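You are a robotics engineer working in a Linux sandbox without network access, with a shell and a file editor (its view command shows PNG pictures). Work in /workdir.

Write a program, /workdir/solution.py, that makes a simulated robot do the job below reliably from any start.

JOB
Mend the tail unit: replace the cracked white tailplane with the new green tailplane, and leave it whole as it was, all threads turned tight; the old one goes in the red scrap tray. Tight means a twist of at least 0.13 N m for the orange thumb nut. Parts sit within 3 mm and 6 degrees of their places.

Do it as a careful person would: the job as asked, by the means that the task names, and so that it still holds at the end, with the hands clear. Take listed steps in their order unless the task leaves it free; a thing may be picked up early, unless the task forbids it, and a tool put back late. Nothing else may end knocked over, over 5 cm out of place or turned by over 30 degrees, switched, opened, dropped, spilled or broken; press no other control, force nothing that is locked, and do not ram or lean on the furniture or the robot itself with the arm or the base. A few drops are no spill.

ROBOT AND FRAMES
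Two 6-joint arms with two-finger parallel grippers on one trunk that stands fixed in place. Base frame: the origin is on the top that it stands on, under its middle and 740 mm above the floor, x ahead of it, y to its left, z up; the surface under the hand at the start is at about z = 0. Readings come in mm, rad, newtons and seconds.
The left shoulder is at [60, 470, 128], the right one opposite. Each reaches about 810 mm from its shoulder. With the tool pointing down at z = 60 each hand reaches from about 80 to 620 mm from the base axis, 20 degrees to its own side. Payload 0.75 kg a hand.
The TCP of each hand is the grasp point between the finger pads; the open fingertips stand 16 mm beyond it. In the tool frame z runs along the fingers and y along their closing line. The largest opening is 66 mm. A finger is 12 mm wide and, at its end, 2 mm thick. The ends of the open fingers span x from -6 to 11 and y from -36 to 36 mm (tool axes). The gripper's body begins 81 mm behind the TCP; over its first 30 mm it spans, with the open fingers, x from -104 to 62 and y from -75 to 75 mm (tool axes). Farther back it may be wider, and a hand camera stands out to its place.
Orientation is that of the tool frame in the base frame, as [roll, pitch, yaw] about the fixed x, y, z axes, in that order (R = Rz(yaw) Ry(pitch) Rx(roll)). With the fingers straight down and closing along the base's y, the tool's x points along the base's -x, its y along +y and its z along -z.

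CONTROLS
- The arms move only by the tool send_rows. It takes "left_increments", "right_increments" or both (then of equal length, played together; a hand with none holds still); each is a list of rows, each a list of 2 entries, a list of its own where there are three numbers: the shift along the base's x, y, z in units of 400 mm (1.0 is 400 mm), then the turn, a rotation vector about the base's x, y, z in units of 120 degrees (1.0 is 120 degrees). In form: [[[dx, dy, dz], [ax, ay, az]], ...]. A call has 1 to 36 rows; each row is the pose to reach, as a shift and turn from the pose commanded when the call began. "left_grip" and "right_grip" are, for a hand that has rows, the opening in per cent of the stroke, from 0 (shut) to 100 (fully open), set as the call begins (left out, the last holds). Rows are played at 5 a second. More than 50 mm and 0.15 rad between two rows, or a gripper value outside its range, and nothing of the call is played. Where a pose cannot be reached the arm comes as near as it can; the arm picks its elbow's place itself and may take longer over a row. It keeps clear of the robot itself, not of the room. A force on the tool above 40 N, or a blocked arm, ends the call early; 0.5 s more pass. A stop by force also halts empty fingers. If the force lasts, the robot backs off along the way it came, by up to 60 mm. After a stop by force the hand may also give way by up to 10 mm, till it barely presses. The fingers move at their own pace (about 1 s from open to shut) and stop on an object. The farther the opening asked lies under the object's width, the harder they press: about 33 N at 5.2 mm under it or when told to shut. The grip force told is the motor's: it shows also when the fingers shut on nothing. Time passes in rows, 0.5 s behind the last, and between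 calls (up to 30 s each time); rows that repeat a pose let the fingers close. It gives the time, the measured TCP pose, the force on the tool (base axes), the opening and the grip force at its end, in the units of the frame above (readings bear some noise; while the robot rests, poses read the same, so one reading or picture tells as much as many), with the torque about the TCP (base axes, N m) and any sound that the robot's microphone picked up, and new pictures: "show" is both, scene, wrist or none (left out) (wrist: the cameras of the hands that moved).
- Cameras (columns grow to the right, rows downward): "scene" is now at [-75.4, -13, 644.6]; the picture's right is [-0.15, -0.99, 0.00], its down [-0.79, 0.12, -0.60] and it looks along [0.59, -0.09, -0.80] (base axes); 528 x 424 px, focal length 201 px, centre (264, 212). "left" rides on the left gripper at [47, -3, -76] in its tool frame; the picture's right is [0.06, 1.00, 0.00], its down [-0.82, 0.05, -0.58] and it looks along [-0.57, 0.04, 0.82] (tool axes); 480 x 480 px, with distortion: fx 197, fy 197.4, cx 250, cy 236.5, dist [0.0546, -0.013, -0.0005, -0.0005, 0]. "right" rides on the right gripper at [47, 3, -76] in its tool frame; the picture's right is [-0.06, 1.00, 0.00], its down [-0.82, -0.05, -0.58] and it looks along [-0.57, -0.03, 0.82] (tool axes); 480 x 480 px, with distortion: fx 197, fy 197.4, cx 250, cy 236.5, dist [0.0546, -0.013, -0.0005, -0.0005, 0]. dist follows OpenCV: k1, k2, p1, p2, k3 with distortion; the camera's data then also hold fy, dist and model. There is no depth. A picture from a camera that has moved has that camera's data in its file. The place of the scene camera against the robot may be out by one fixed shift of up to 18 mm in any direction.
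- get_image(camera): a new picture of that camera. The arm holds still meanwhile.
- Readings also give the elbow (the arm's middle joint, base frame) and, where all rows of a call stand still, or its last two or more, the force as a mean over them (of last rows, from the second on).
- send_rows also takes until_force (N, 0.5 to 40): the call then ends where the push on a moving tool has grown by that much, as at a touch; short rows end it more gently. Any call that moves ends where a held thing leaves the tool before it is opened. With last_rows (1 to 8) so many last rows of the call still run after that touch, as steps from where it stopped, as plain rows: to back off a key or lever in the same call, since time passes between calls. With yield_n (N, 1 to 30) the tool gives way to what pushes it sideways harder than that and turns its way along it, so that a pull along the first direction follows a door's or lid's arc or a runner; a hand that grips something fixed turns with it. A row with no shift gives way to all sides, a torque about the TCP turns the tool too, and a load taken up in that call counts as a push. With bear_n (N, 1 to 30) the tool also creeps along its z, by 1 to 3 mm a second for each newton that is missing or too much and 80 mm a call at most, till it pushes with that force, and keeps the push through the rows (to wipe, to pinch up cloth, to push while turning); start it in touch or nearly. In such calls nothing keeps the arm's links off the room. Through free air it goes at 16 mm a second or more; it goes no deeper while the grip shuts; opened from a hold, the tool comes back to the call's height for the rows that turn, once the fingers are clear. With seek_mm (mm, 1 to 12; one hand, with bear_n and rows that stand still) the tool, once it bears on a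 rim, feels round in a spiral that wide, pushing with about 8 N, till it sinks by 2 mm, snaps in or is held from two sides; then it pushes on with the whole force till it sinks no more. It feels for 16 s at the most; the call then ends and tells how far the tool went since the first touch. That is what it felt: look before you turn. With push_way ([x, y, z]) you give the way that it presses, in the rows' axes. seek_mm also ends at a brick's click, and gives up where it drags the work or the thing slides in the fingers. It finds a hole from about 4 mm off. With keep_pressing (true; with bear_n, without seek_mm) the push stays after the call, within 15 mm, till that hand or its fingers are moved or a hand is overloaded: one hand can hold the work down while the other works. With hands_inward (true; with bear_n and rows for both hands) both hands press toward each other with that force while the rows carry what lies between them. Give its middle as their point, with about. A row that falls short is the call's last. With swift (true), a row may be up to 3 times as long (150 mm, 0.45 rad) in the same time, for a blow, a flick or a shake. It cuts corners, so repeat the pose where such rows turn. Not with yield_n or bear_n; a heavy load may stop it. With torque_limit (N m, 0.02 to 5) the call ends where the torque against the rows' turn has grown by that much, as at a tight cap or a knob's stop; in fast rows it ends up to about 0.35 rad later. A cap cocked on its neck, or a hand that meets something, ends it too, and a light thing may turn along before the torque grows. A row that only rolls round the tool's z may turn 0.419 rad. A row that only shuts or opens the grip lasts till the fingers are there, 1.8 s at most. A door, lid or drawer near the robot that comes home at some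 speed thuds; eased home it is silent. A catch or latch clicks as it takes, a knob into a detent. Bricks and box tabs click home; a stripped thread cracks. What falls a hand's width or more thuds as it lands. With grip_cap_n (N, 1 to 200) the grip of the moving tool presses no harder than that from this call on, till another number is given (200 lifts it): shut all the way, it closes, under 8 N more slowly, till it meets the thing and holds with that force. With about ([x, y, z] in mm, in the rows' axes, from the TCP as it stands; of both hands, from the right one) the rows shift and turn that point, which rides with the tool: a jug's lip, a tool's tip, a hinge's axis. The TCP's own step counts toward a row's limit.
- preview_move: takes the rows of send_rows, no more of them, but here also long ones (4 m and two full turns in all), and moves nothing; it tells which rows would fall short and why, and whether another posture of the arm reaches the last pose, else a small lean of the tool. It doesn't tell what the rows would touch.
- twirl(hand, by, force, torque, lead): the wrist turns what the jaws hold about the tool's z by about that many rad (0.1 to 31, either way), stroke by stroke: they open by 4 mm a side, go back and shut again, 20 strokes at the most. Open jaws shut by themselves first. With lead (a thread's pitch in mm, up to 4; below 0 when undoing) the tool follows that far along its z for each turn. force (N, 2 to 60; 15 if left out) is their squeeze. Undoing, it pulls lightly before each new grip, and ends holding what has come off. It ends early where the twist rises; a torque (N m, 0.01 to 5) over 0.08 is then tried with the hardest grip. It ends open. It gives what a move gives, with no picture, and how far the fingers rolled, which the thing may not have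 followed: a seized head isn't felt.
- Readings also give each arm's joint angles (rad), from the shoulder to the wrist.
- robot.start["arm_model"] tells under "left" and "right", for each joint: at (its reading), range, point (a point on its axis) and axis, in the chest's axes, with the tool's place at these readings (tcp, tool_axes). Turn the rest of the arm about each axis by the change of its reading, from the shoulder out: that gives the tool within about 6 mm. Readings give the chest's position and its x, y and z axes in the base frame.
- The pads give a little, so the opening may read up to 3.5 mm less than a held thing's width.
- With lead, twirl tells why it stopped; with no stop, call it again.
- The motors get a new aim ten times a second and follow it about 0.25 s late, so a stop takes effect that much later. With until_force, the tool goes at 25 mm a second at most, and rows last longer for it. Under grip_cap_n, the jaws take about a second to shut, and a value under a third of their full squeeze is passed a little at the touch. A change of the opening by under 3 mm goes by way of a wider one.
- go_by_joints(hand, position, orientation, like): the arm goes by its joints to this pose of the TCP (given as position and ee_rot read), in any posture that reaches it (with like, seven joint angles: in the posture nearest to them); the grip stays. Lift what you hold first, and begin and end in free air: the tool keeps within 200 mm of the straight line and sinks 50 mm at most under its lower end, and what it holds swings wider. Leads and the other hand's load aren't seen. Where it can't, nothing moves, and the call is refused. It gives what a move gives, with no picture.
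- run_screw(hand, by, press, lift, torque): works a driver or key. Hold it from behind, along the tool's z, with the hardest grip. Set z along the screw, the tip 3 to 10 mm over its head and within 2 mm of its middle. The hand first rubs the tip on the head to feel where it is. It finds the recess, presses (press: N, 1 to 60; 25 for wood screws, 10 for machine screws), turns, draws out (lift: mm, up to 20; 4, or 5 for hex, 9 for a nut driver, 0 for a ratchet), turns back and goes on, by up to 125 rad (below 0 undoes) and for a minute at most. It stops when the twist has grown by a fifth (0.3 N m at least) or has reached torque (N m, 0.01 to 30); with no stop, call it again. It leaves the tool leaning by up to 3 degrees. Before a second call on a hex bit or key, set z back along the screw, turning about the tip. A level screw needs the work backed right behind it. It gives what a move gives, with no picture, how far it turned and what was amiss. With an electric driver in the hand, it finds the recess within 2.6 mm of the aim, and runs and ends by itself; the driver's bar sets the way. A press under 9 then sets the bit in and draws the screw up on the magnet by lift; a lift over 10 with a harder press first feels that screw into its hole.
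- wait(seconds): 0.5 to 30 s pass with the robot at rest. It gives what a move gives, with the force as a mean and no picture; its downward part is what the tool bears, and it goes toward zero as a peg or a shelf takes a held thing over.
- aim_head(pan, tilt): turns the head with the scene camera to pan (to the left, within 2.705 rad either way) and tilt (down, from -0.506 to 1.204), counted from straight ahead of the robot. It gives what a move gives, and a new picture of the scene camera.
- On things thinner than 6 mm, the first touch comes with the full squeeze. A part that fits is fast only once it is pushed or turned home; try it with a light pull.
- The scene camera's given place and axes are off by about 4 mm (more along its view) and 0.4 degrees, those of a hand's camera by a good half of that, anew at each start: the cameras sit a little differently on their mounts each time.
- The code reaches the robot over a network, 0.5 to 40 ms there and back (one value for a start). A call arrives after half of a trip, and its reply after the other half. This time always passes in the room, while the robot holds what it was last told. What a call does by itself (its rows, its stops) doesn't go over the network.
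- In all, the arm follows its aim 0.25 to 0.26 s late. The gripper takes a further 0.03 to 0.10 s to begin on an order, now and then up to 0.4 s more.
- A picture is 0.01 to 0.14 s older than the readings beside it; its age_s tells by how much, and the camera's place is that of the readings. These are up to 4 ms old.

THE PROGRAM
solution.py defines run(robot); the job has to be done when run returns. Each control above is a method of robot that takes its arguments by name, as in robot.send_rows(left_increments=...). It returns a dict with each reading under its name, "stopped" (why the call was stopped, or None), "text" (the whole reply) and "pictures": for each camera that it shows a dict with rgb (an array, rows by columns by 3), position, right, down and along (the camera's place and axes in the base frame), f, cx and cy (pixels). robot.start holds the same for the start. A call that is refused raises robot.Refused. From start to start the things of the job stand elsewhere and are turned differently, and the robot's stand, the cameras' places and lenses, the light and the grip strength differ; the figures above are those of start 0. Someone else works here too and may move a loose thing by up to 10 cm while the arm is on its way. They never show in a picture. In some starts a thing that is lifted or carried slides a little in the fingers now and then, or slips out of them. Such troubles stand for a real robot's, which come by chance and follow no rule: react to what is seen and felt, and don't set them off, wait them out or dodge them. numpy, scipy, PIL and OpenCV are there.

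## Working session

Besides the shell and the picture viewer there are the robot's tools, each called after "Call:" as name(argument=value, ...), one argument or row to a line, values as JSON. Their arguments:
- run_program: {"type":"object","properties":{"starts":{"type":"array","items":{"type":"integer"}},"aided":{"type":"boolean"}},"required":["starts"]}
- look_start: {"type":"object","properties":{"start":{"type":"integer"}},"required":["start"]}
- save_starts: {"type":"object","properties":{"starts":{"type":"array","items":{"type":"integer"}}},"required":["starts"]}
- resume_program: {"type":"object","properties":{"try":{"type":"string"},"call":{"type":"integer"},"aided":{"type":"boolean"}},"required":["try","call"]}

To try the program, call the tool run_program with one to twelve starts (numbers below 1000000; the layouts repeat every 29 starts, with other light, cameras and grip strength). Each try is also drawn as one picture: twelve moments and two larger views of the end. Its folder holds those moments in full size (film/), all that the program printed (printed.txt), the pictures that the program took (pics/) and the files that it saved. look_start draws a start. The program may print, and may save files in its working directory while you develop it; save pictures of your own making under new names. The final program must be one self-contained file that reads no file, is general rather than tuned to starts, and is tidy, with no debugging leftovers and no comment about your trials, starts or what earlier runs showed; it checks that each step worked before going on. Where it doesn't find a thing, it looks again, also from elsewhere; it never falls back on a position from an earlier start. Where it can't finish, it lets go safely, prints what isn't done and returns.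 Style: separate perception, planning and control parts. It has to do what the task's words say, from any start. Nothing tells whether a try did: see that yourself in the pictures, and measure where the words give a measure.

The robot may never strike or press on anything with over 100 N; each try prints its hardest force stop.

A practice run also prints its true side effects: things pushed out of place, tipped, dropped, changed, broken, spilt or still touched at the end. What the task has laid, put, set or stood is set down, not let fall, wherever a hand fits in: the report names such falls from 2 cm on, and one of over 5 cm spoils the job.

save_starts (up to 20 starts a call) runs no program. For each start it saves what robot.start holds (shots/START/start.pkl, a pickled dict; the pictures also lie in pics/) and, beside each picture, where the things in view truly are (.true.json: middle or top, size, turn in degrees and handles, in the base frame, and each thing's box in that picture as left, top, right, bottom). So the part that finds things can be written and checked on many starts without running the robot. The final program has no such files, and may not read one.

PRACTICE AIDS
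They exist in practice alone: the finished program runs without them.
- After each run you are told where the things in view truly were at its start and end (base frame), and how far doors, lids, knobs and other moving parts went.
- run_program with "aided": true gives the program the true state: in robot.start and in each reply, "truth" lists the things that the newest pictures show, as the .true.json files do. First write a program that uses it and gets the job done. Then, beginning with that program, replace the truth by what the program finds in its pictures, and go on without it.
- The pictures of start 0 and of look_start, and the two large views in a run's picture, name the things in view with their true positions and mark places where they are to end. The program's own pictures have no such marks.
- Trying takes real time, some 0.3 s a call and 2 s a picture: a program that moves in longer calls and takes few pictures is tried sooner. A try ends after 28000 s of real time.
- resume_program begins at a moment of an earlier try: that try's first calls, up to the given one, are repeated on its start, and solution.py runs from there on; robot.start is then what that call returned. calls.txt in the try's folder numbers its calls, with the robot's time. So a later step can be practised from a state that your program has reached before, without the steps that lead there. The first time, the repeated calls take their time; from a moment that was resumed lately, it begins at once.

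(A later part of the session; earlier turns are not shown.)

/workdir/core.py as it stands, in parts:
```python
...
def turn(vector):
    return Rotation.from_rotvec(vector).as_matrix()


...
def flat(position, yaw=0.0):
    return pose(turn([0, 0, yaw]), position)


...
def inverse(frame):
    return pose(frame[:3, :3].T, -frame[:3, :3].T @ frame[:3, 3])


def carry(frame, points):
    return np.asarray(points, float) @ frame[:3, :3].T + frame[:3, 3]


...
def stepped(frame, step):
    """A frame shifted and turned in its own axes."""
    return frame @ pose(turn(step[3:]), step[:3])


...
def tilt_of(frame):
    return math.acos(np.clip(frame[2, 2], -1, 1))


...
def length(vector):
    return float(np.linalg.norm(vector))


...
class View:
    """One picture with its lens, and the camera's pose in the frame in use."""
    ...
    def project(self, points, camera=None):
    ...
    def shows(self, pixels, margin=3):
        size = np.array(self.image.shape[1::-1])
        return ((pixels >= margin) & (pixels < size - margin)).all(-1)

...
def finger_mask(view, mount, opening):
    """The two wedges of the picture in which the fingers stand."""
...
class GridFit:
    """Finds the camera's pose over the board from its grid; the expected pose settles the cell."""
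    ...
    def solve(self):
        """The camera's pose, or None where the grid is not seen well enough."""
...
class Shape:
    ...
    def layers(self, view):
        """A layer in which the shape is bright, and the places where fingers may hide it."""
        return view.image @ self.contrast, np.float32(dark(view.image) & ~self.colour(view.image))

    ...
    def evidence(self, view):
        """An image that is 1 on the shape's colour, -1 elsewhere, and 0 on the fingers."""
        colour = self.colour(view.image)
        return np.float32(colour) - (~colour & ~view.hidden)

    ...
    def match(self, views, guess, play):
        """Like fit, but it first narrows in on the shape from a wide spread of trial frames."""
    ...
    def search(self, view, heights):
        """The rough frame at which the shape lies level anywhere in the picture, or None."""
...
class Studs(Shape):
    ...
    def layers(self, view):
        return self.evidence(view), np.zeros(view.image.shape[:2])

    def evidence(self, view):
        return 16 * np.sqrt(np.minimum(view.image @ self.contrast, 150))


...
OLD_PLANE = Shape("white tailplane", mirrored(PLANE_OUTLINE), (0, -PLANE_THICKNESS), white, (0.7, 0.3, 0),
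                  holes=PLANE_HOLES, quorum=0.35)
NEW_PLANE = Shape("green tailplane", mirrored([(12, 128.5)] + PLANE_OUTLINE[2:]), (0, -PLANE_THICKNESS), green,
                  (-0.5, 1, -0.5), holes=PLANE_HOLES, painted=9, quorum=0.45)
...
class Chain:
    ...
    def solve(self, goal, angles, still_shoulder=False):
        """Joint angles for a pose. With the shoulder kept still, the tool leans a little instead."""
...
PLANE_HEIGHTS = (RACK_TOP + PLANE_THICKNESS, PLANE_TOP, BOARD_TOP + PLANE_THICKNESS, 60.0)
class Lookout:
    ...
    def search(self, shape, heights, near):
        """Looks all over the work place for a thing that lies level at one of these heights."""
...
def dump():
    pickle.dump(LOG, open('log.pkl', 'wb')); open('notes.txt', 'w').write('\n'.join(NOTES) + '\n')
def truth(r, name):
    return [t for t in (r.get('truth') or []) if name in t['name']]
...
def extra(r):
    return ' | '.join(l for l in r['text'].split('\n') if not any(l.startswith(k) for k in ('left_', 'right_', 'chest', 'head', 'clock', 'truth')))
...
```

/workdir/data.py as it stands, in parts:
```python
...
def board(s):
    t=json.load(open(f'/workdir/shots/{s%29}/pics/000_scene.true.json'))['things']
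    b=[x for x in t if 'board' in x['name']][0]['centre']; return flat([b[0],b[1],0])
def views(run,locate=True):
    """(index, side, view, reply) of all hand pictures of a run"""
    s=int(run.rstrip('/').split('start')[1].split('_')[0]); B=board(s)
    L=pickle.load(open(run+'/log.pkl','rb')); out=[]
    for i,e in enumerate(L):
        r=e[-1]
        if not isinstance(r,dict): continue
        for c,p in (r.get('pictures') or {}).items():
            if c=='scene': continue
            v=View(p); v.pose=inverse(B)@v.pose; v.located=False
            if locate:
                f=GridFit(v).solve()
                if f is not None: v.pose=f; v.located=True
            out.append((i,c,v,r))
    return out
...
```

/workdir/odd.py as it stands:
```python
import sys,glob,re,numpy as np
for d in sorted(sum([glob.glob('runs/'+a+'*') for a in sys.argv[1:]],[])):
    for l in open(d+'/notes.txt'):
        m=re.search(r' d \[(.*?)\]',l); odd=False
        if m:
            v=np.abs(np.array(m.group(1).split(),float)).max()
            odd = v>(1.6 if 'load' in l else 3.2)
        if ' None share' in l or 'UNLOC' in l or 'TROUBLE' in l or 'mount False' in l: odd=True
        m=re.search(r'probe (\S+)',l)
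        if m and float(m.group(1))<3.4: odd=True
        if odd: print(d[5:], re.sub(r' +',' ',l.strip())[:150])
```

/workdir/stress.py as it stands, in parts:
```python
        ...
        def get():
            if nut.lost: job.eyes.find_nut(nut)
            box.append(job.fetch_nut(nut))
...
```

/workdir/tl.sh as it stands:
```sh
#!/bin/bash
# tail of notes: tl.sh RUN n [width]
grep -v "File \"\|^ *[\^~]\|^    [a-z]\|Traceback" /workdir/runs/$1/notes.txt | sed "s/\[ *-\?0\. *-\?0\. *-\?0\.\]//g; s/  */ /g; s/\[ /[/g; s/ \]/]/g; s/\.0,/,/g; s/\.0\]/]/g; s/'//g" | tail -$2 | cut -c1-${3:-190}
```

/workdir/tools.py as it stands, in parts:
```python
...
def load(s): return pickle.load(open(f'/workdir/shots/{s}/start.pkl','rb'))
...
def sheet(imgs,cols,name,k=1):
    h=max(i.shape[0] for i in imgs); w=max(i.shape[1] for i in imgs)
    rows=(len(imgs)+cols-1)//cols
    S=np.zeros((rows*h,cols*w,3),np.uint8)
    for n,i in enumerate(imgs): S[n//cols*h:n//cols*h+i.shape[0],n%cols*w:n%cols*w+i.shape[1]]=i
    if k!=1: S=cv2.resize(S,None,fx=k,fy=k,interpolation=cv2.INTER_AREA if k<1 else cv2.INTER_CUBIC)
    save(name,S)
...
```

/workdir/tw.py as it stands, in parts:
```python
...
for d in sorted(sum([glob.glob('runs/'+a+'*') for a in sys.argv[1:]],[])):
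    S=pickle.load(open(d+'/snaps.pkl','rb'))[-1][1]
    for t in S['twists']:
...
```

View /workdir/tmp/s.png

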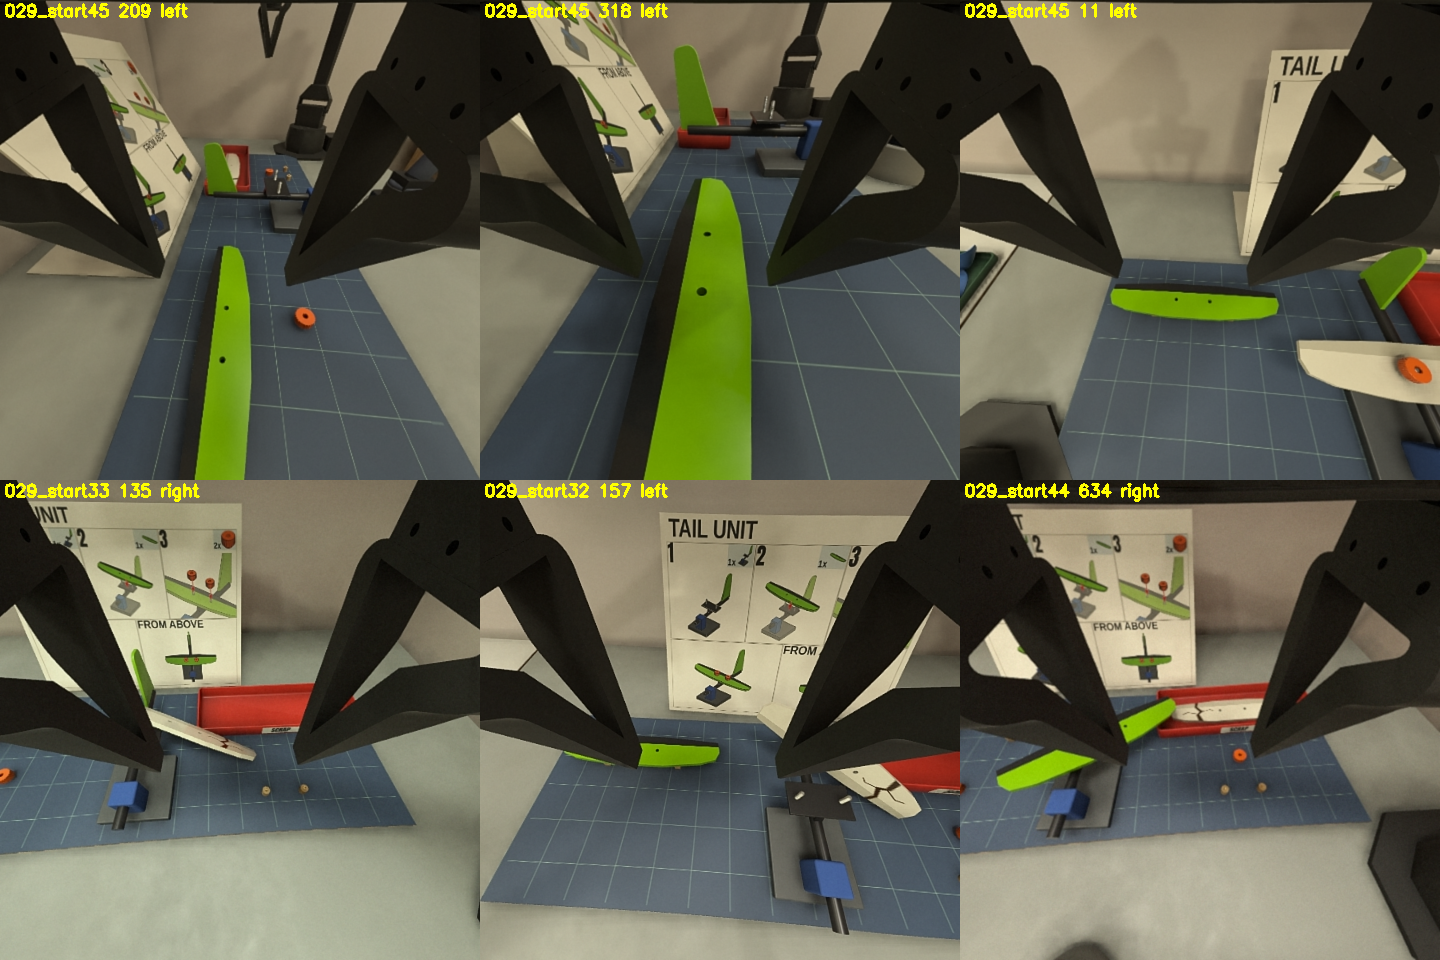

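```bash
cd /workdir && python3 - <<'E'
from data import *
L=pickle.load(open('runs/019_start3/log.pkl','rb'))
for i in range(len(L)-6,len(L)):
    n,kw,r=L[i]
    print(i,n,len(kw.get('right_increments',kw.get('left_increments',[]))),r['clock'],r['right_position'],r['right_grip_width'],r['right_grasp_force'],extra(r)[:200],[(t['centre'],t['yaw'],t['tilt']) for t in truth(r,'white')])
E
python3 odd.py 017 018 019 2>/dev/null | grep load | cut -c1-160 | head; grep -h "load" runs/029*/notes.txt | python3 -c "
import sys,re,numpy as np
for l in sys.stdin:
    m=re.search(r' d \[(.*?)\]',l)
    if m and np.abs(np.array(m.group(1).split(),float)).max()>2.6: print(re.sub(' +',' ',l.strip())[:140])
" | head -20
```

```text
91 send_rows 5 236.3 [318.8, -62.4, 123.8] 65.8 0.0 right joints allow a turn about the tool's z of: [3.665, -2.269] [([321.0, -52.0, 83.0], -89.0, 0)]
92 send_rows 7 238.4 [319.8, -62.2, 93.9] 65.8 0.2 right joints allow a turn about the tool's z of: [3.665, -2.269] [([321.0, -52.0, 83.0], -89.0, 0)]
93 send_rows 2 240.0 [319.7, -62.3, 93.4] 51.1 32.6 right joints allow a turn about the tool's z of: [3.665, -2.269] [([321.0, -52.0, 83.0], -89.0, 0)]
94 send_rows 13 243.2 [318.8, -62.9, 124.8] 50.8 32.7 right joints allow a turn about the tool's z of: [3.665, -2.269] [([320.0, -53.0, 114.0], -89.0, 0)]
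95 send_rows 5 244.9 [317.8, -63.3, 176.0] 40.5 0.1 right joints allow a turn about the tool's z of: [3.665, -2.269] [([295.0, -30.0, 91.0], -79.0, 42)]
96 send_rows 14 245.9 [317.7, -65.9, 177.5] 0.0 19.5 right joints allow a turn about the tool's z of: [3.665, -2.269] | stopped in row 2 (right hand): the held thing left the tool; the commanded pose is now the measured one [([275.0, -3.0, 64.0], -69.0, 34)]
[99] load nut r [ -34.76 -290.65 34.38] [-0.1 -0.1 -0.3] d [ 0.1 -0. -4.5] share 0.94 ([-35.0, -290.0, 28.0], -158.0, 2)
[379] load nut l [-26.72 220.16 19.34] [-0.1 45. 0. ] d [ 2.7 0.1 -4.2] share 0.85 ([-34.0, 220.0, 18.0], -105.0, 47)
[426] load nut l [-27.19 217.51 19.75] [ 0. 44.9 -0. ] d [ 2.8 0.1 -3.7] share 0.88 ([-34.0, 218.0, 18.0], 31.0, 48)
[431] load nut l [-45.11 218.29 44.88] [-0.8 -1. -0.1] d [-14.3 0.7 2.2] share 0.79 alt 0.79 0.84 ([-35.0, 218.0, 37.0], 22.0, 2)
[394] load nut l [-62.87 367.2 17.79] [-27.4 39. 66.2] d [ 0.6 2.8 -5.9] share 0.77 alt 0.77 0.78 ([-65.0, 360.0, 19.0], 36.0, 48)
[131] load white r UNLOCATED [ 4.47 -69.79 71.38] [ -3.6 5.8 162.2] d [ 0.3 1.5 -3.3] share 0.93 alt 0.22 0.93 ([4.0, -73.0, 71.0], -109.0, 
[133] load white r UNLOCATED [ 74.57 -234.47 168.97] [ 3.2 -37.3 -174.1] d [-0.6 1.3 -6.3] share 0.69 alt 0.24 0.69 ([73.0, -237.0, 171.0], 
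[258] load white r [ 7.05 -100.38 62.06] [ 22.8 36.5 -15.1] d [ 6.3 -1.8 -1.1] share 0.96 alt 0.43 0.96 ([5.0, -99.0, 59.0], 68.0, 138)
[389] load green l [ 17.59 175.11 27.7 ] [ 1.1 -25.8 -0.3] d [ 3.7 -1. 0.9] share 0.99 ([19.0, 176.0, 25.0], -90.0, 27)
[468] load nut r [ -27.37 -218.71 20.39] [-0. 45.1 -0.1] d [ 2.2 -0.3 -3. ] share 0.85 ([-33.0, -218.0, 18.0], 149.0, 47)
[473] load nut r [ -47.25 -217.15 44.68] [1.9 1.1 1. ] d [-9.8 -0.2 2.1] share 0.78 alt 0.78 0.62 ([-40.0, -216.0, 36.0], 159.0, 4)
[546] load nut l [-9.82 25.84 99.33] [ 46.6 27. -112.9] d [-0.8 -2.4 2.7] share 0.77 alt 0.54 0.77 ([-8.0, 30.0, 93.0], -89.0, 0)
```

```bash
cd /workdir && ./tl.sh 029_start44 2000 175 | awk -F'[][]' '$2>=281 && $2<=306 || $2>=400 && $2<=452' | grep -v "rough\|picked\|laid\|hover"
```

```text
[281] DROP green tailplane [-8.29 39.77 170.]
[289] found [5.12 54.23 50.59] [-6.16 -23.43 -159.45] [0.99 0.38 0.99 0.38 0.99 0.27] [([5, 54, 47], -70, 163), ([5, 54, 47], -70, 163)]
[289] plane grasp left [0. -16. 0.] [-119.66 119.66 15.04] cost 1.00 crowd 0.0
[290] see green l [5.06 54.54 50.5] [-6.2 -23.4 -159.4] d [-0.1 0.3 -0.1] share 0.99 ([5, 54, 47], -70, 163)
[290] plane grasp left [-0. -16. 0.] [-119.66 -119.66 -15.04] cost 0.82 crowd 0.0
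[293] see green l [5.11 54.63 50.47] [-6.2 -23.4 -159.5] d [0. 0.1 -0.] share 0.98 ([5, 54, 47], -70, 163)
[296] load green l [5.81 54.75 50.5] [-5.2 -23.4 -160.] d [0.5 -0.1 0.3] share 1.00 ([6, 54, 47], -71, 163)
[297] load green l [6.47 57.3 69.66] [-6. -5. -161.8] d [0.2 -1.5 -2.6] share 1.00 ([6, 57, 66], -72, 174)
[298] TROUBLE stopped in row 7 (left hand): the held thing left the tool; the commanded pose is now the measured one 
[400] see boom l None share 0.00 alt 0.00 0.00 ([-17, 30, 78], -93, 0)
[403] see boom l None share 0.37 alt 0.00 0.37 ([-17, 30, 78], -93, 0)
[406] see boom l [-18.39 -21.15 79.] [-0. -0. 14.9] d [2.3 -20. -0.] share 0.65 alt 0.00 0.65 ([-17, 30, 78], -93, 0)
[406] plane grasp left [0. 16. 0.] [119.66 119.66 -15.04] cost 0.00 crowd 0.0
[408] see green l [56.09 249.13 36.] [0. 0. 0.2] d share 1.00 ([56, 249, 33], -90, 0)
[408] plane grasp left [0. 16. 0.] [119.66 119.66 -15.04] cost 0.00 crowd 0.0
[410] see green l [56.1 249.14 35.99] [-0. -0. 0.2] d share 1.00 ([56, 249, 33], -90, 0)
[413] load green l [56.26 248.87 35.7] [-0.1 0.7 0.2] d [-0.1 -0.4 -0.3] share 1.00 ([56, 249, 33], -90, 0)
[414] load green l [55.4 248.86 66.93] [0. 0.5 0.1] d share 1.00 ([56, 249, 64], -90, 0)
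[417] load green l [-20.16 -22.14 118.5] [1.2 1.1 14.5] d [0. 0. -0.1] share 1.00 ([-20, -21, 115], -76, 1)
[418] load green l [-19.1 -22.55 107.33] [0.3 -0.2 15.1] d [-0. 0. 0.1] share 1.00 ([-19, -22, 104], -75, 1)
[425] load green l [-18.3 -21.14 98.15] [4.9 0.9 15.1] d [0.2 -0.4 -1.2] share 1.00 ([-18, -20, 95], -75, 5)
[425] probe 6.1 l at [-22.54 -5.4 99.73] tilt [4.29 -13.48] yaw -74.9 miss [0.14 -0.43 7.19] [0.13 0.06 -0.13] F [1.9, -4.2, 4.4] Mz 0.04 w 50.7 None t 1004.7
[428] see green l [-17.71 -21.11 88.75] [12. -0.5 15.1] d [0.7 0. 2.8] share 0.97 alt 0.38 0.97 ([-17, -20, 85], -75, 12)
[428] TROUBLE the green tailplane does not lie on the saddle 
[440] found [-17.2 -21.61 89.09] [11.6 4.03 15.57] [0.99 0.33 0.99 0.34 0.99 0.33] [([-17, -20, 85], -75, 12), ([-17, -20, 85], -75, 12)]
[440] plane grasp left [0. 16. 0.] [119.66 119.66 -15.04] cost 0.04 crowd 0.0
[442] see green l [-17.36 -21.31 89.16] [11.6 4. 15.6] d [-0.2 0.3 0.1] share 0.99 ([-17, -20, 85], -75, 12)
[442] plane grasp left [0. 16. 0.] [119.66 119.66 -15.04] cost 0.07 crowd 0.1
[444] see green l [-17.25 -21.41 88.81] [11.6 4. 15.6] d [0.1 -0.1 -0.4] share 0.97 ([-17, -20, 85], -75, 12)
[446] load green l [-18.98 -21.58 88.72] [12.1 0.4 14.3] d [-1.7 -0.2 -0.] share 0.92 ([-19, -20, 85], -76, 12)
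[447] load green l [-19.56 -21.4 122.61] [12.1 0.9 14.1] d [0.1 -0.1 -0.1] share 0.99 ([-19, -20, 119], -76, 12)
[449] load green l [57.5 247.95 177.05] [-0.7 -1.7 0.6] d [0. -0. -0.1] share 1.00 ([58, 248, 174], -90, 2)
[450] TROUBLE stopped in row 7 (left hand): the held thing left the tool; the commanded pose is now the measured one 
```

```bash
cd /workdir && cat > mkset.py <<'E'
"""mkset.py RUNPREFIX out.pkl : lookout views after each plane drop"""
from data import *
import sys,re
cases=[]
for run in sorted(glob.glob('runs/'+sys.argv[1]+'*')):
    L=pickle.load(open(run+'/log.pkl','rb')); s=int(run.split('start')[1]); B=board(s)
    S=pickle.load(open(run+'/snaps.pkl','rb')); mounts=dict(zip(('left','right'),[a['mount'] for a in S[-1][1]['arms']]))
    cur=None
    for l in open(run+'/notes.txt'):
        if 'DROP' in l and 'tailplane' in l: cur=dict(run=run[5:],name='white' if 'white' in l else 'green',views=[],truth=None,call=int(l[1:l.index(']')]))
        elif cur and ' rough ' in l:
            i=int(l[1:l.index(']')]); r=L[i-1][2]
            for c,p in r['pictures'].items():
                v=View(p); v.hidden=finger_mask(v,mounts[c],66.0); v.pose=inverse(B)@v.pose; f=GridFit(v).solve(); v.located=f is not None
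                if v.located: v.pose=f; v.image=np.uint8(v.image); cur['views'].append(v)
            for t in truth(r,cur['name']): cur['truth']=(np.array(t['centre'])-B[:3,3],t['yaw'],t['tilt'])
        elif cur and ' found ' in l: cases.append(cur); cur=None
    del L
pickle.dump(cases,open(sys.argv[2],'wb')); print(len(cases),[len(c['views']) for c in cases])
E
python3 mkset.py 029 tmp/drops1.pkl; cat > t45.py <<'E'
from data import *
import time,sys
C=pickle.load(open('tmp/drops1.pkl','rb'))
for c in C:
    for v in c['views']: v.image=np.float32(v.image)
    sh=OLD_PLANE if c['name']=='white' else NEW_PLANE
    if 'roughs' not in c: c['roughs']=[sh.search(v,PLANE_HEIGHTS) for v in c['views']]
    for v in c['views']: v.image=np.uint8(v.image)
pickle.dump(C,open('tmp/drops1.pkl','wb'))
ims=[]
for c in C:
    if c['name']=='white' and c['run'][-2:] in('32','33','44') and min(c['truth'][2],180-c['truth'][2])>40:
        for v in c['views'][:4]:
            v.image=np.float32(v.image); e=OLD_PLANE.evidence(v); im=np.uint8(v.image*0.6); im[e>0,2]=255; im[e==0]=0; ims.append(im[::-1,::-1])
        while len(ims)%4: ims.append(ims[-1]*0)
sheet(ims,4,'tmp/s.png',0.7)
E
python3 t45.py
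```

```text
27 [3, 3, 5, 4, 3, 3, 3, 3, 4, 3, 3, 3, 2, 3, 3, 3, 4, 4, 3, 5, 3, 3, 3, 3, 2, 4, 4]
```

View /workdir/tmp/s.png

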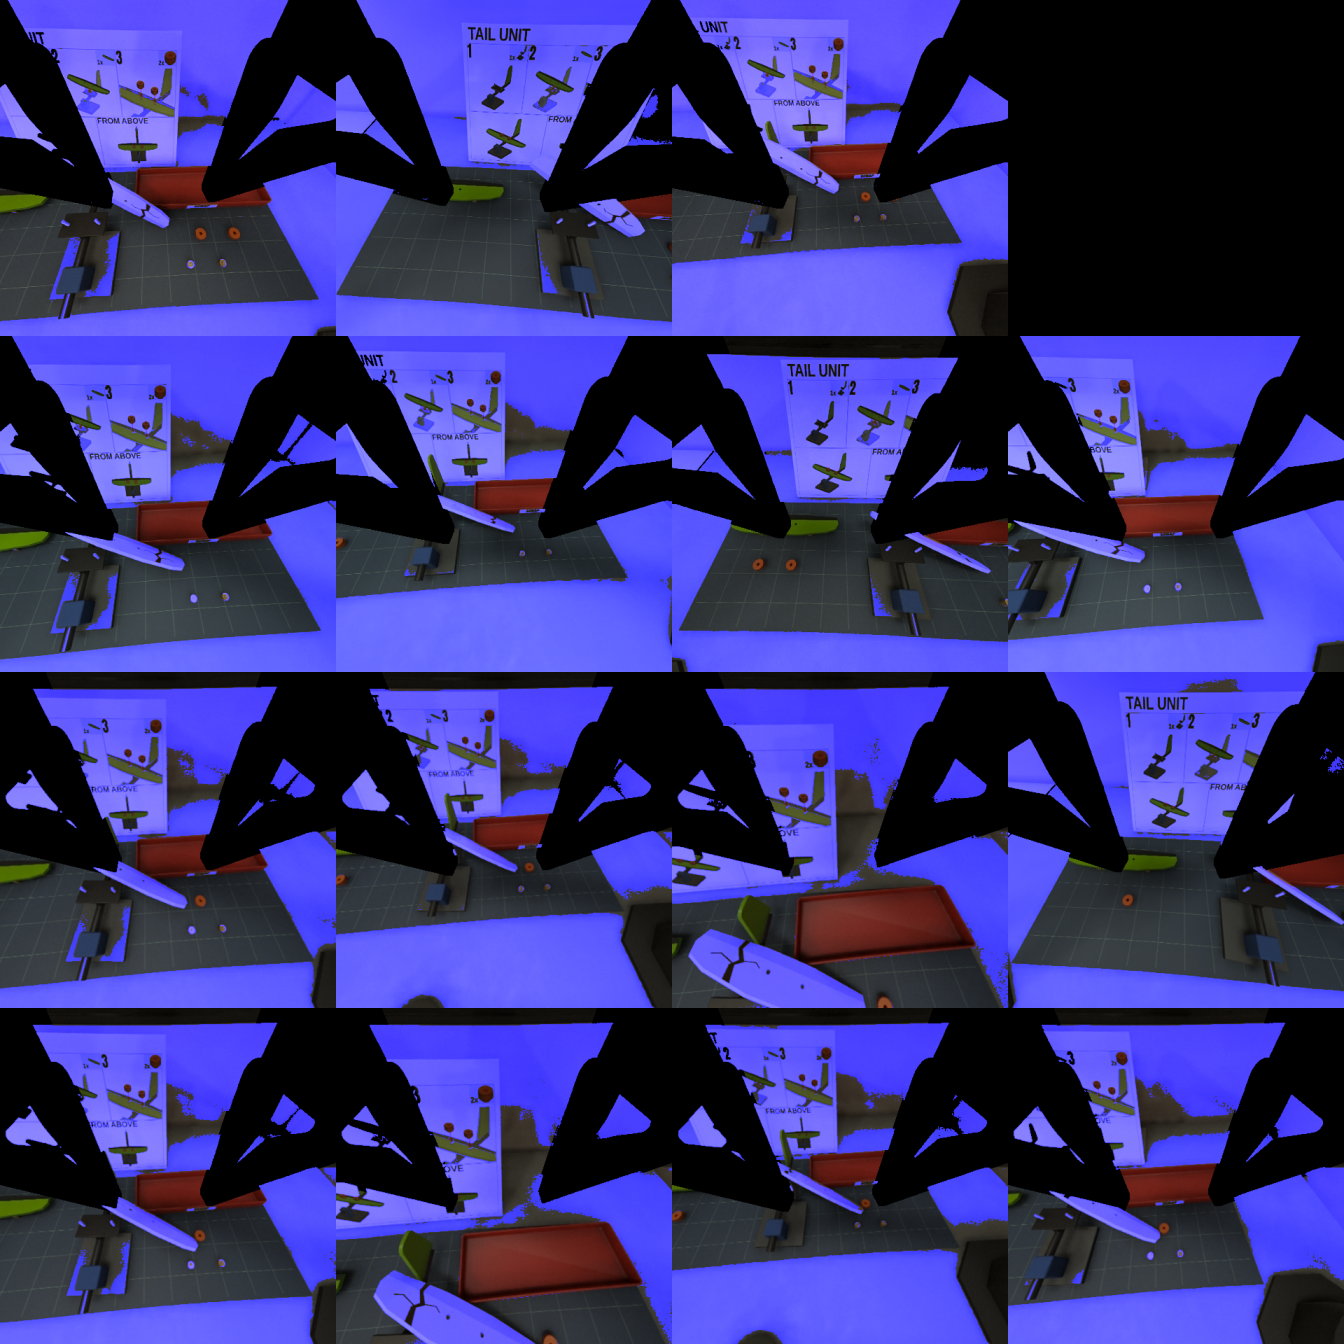

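```bash
cd /workdir && cat > t46.py <<'E'
from data import *
import time,sys
C=pickle.load(open('tmp/drops1.pkl','rb'))
def parting(self, view, frame, steps, blur):
    """outline contrast with normals per trial: inner/outer points in 3D"""
    ring_=self.points[:-40:4]; out=self.outward[:-40:4]
    d=blur*1.5
    pts=np.vstack([ring_-min(d,9)*out, ring_+d*out]); pts[:,2]=-3.5
    moved=pts@turn(steps[:,3:]).transpose(0,2,1)+steps[:,None,:3]
    px=view.project(carry(frame,moved)); soft=cv2.GaussianBlur(self.evidence(view),(0,0),0.5*blur)
    p=np.clip(px,0,479).round().astype(int)
    val=soft[p[...,1],p[...,0]]*view.shows(px); n=len(ring_)
    return val[:,:n].sum(1)-val[:,n:].sum(1)
def hunt(self,views,guess,play,N,keep,b0,its,seed):
    chance,limit=np.random.default_rng(seed),3*np.array(play,float)
    steps=chance.normal(0,play,(N,6))
    for blur in np.geomspace(b0,3,its):
        sc=sum(parting(self,v,guess,steps,blur) for v in views)
        o=np.argsort(-sc)[:keep]; best=steps[o]
        steps=np.repeat(best,1000//keep,0); steps=steps+chance.normal(0,np.array(play)*blur/b0*0.3,steps.shape); steps[::1000//keep]=best
    return stepped(guess,best[0]),sc[o[0]]
def err(F,t):
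    c=carry(F,[0,0,-3.5]); return length(c-t[0]), math.degrees(tilt_of(F))-min(t[2],180-t[2])
for c in C:
    for v in c['views']: v.image=np.float32(v.image)
    sh=OLD_PLANE if c['name']=='white' else NEW_PLANE
    V=c['views']; R=[r for r in c['roughs'] if r is not None]
    t0=time.time(); res=[]
    for k,r in enumerate(R[:3]):
        F,sc=hunt(sh,V,r,[20,35,25,0.35,0.5,0.25],4000,50,10,8,k)
        for G in (F,F@flat([-14*(sh is NEW_PLANE),0,0],math.pi)):
            res.append(sh.match(V,G,[5,10,6,0.08,0.25,0.04]))
    b=max(res,key=lambda r:r[1])
    print(c['run'],c['name'],c['truth'][2],len(V),'err %.0f %.0f'%err(b[0],c['truth']),np.array([r[1] for r in res]),'%.1fs'%(time.time()-t0))
    for v in c['views']: v.image=None
    sh.evidence.cache_clear(); sh.layers.cache_clear()
E
python3 t46.py
```

```text
029_start32 white 13 3 err 1 -0 [0.94 0.63 0.94 0.64 0.94 0.64] 2.9s
029_start32 white 110 3 err 1 -1 [0.35 0.39 0.33 0.27 0.75 0.92] 2.8s
029_start33 white 44 5 err 1 -0 [0.74 0.93 0.74 0.93 0.93 0.74] 4.2s
029_start42 white 43 4 err 1 -1 [0.78 0.97 0.34 0.4  0.97 0.78] 3.8s
029_start42 white 6 3 err 2 1 [0.95 0.62 0.62 0.95 0.95 0.62] 2.9s
029_start42 white 160 3 err 1 -1 [0.94 0.62 0.94 0.62 0.94 0.62] 2.8s
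029_start42 green 23 3 err 1 -0 [0.91 0.39 0.91 0.39 0.91 0.39] 2.9s
029_start42 green 155 3 err 1 0 [0.99 0.37 0.99 0.39 0.99 0.35] 2.9s
029_start42 green 159 4 err 1 -1 [0.92 0.36 0.92 0.35 0.92 0.35] 3.8s
029_start43 white 13 3 err 2 -1 [0.97 0.62 0.97 0.62 0.97 0.61] 2.7s
029_start43 white 0 3 err 1 0 [0.96 0.63 0.63 0.96 0.96 0.63] 2.8s
029_start43 white 0 3 err 3 6 [0.9  0.58 0.9  0.58 0.9  0.58] 2.7s
029_start43 green 0 2 err 1 3 [1.   0.29 1.   0.29] 1.3s
029_start43 green 39 3 err 1 0 [0.48 0.92 0.92 0.48 0.92 0.48] 2.7s
029_start43 green 164 3 err 1 0 [1.   0.42 0.41 1.   0.42 1.  ] 2.7s
029_start44 white 163 3 err 1 -0 [0.97 0.72 0.72 0.97 0.72 0.97] 2.6s
029_start44 white 135 4 err 0 -1 [0.4  0.23 0.91 0.74 0.45 0.32] 3.6s
029_start44 white 134 4 err 1 -1 [0.4  0.35 0.98 0.81 0.81 0.98] 3.5s
029_start44 green 163 3 err 1 0 [0.99 0.39 0.99 0.39 0.99 0.29] 2.7s
029_start44 green 7 5 err 1 -0 [0.98 0.3  0.98 0.32 0.98 0.31] 4.8s
029_start44 green 26 3 err 1 -0 [1.   0.31 1.   0.31 1.   0.32] 2.7s
029_start45 white 173 3 err 1 -0 [0.94 0.65 0.94 0.65 0.94 0.65] 2.7s
029_start45 white 174 3 err 2 1 [0.91 0.59 0.59 0.91 0.91 0.59] 2.6s
029_start45 white 180 3 err 1 0 [0.98 0.65 0.98 0.65 0.98 0.65] 2.7s
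029_start45 green 0 2 err 1 2 [0.98 0.3  0.98 0.3 ] 1.3s
029_start45 green 144 4 err 1 4 [0.95 0.35 0.36 0.95 0.95 0.38] 3.7s
029_start45 green 166 4 err 1 -0 [0.93 0.32 0.93 0.31 0.93 0.32] 3.5s
```

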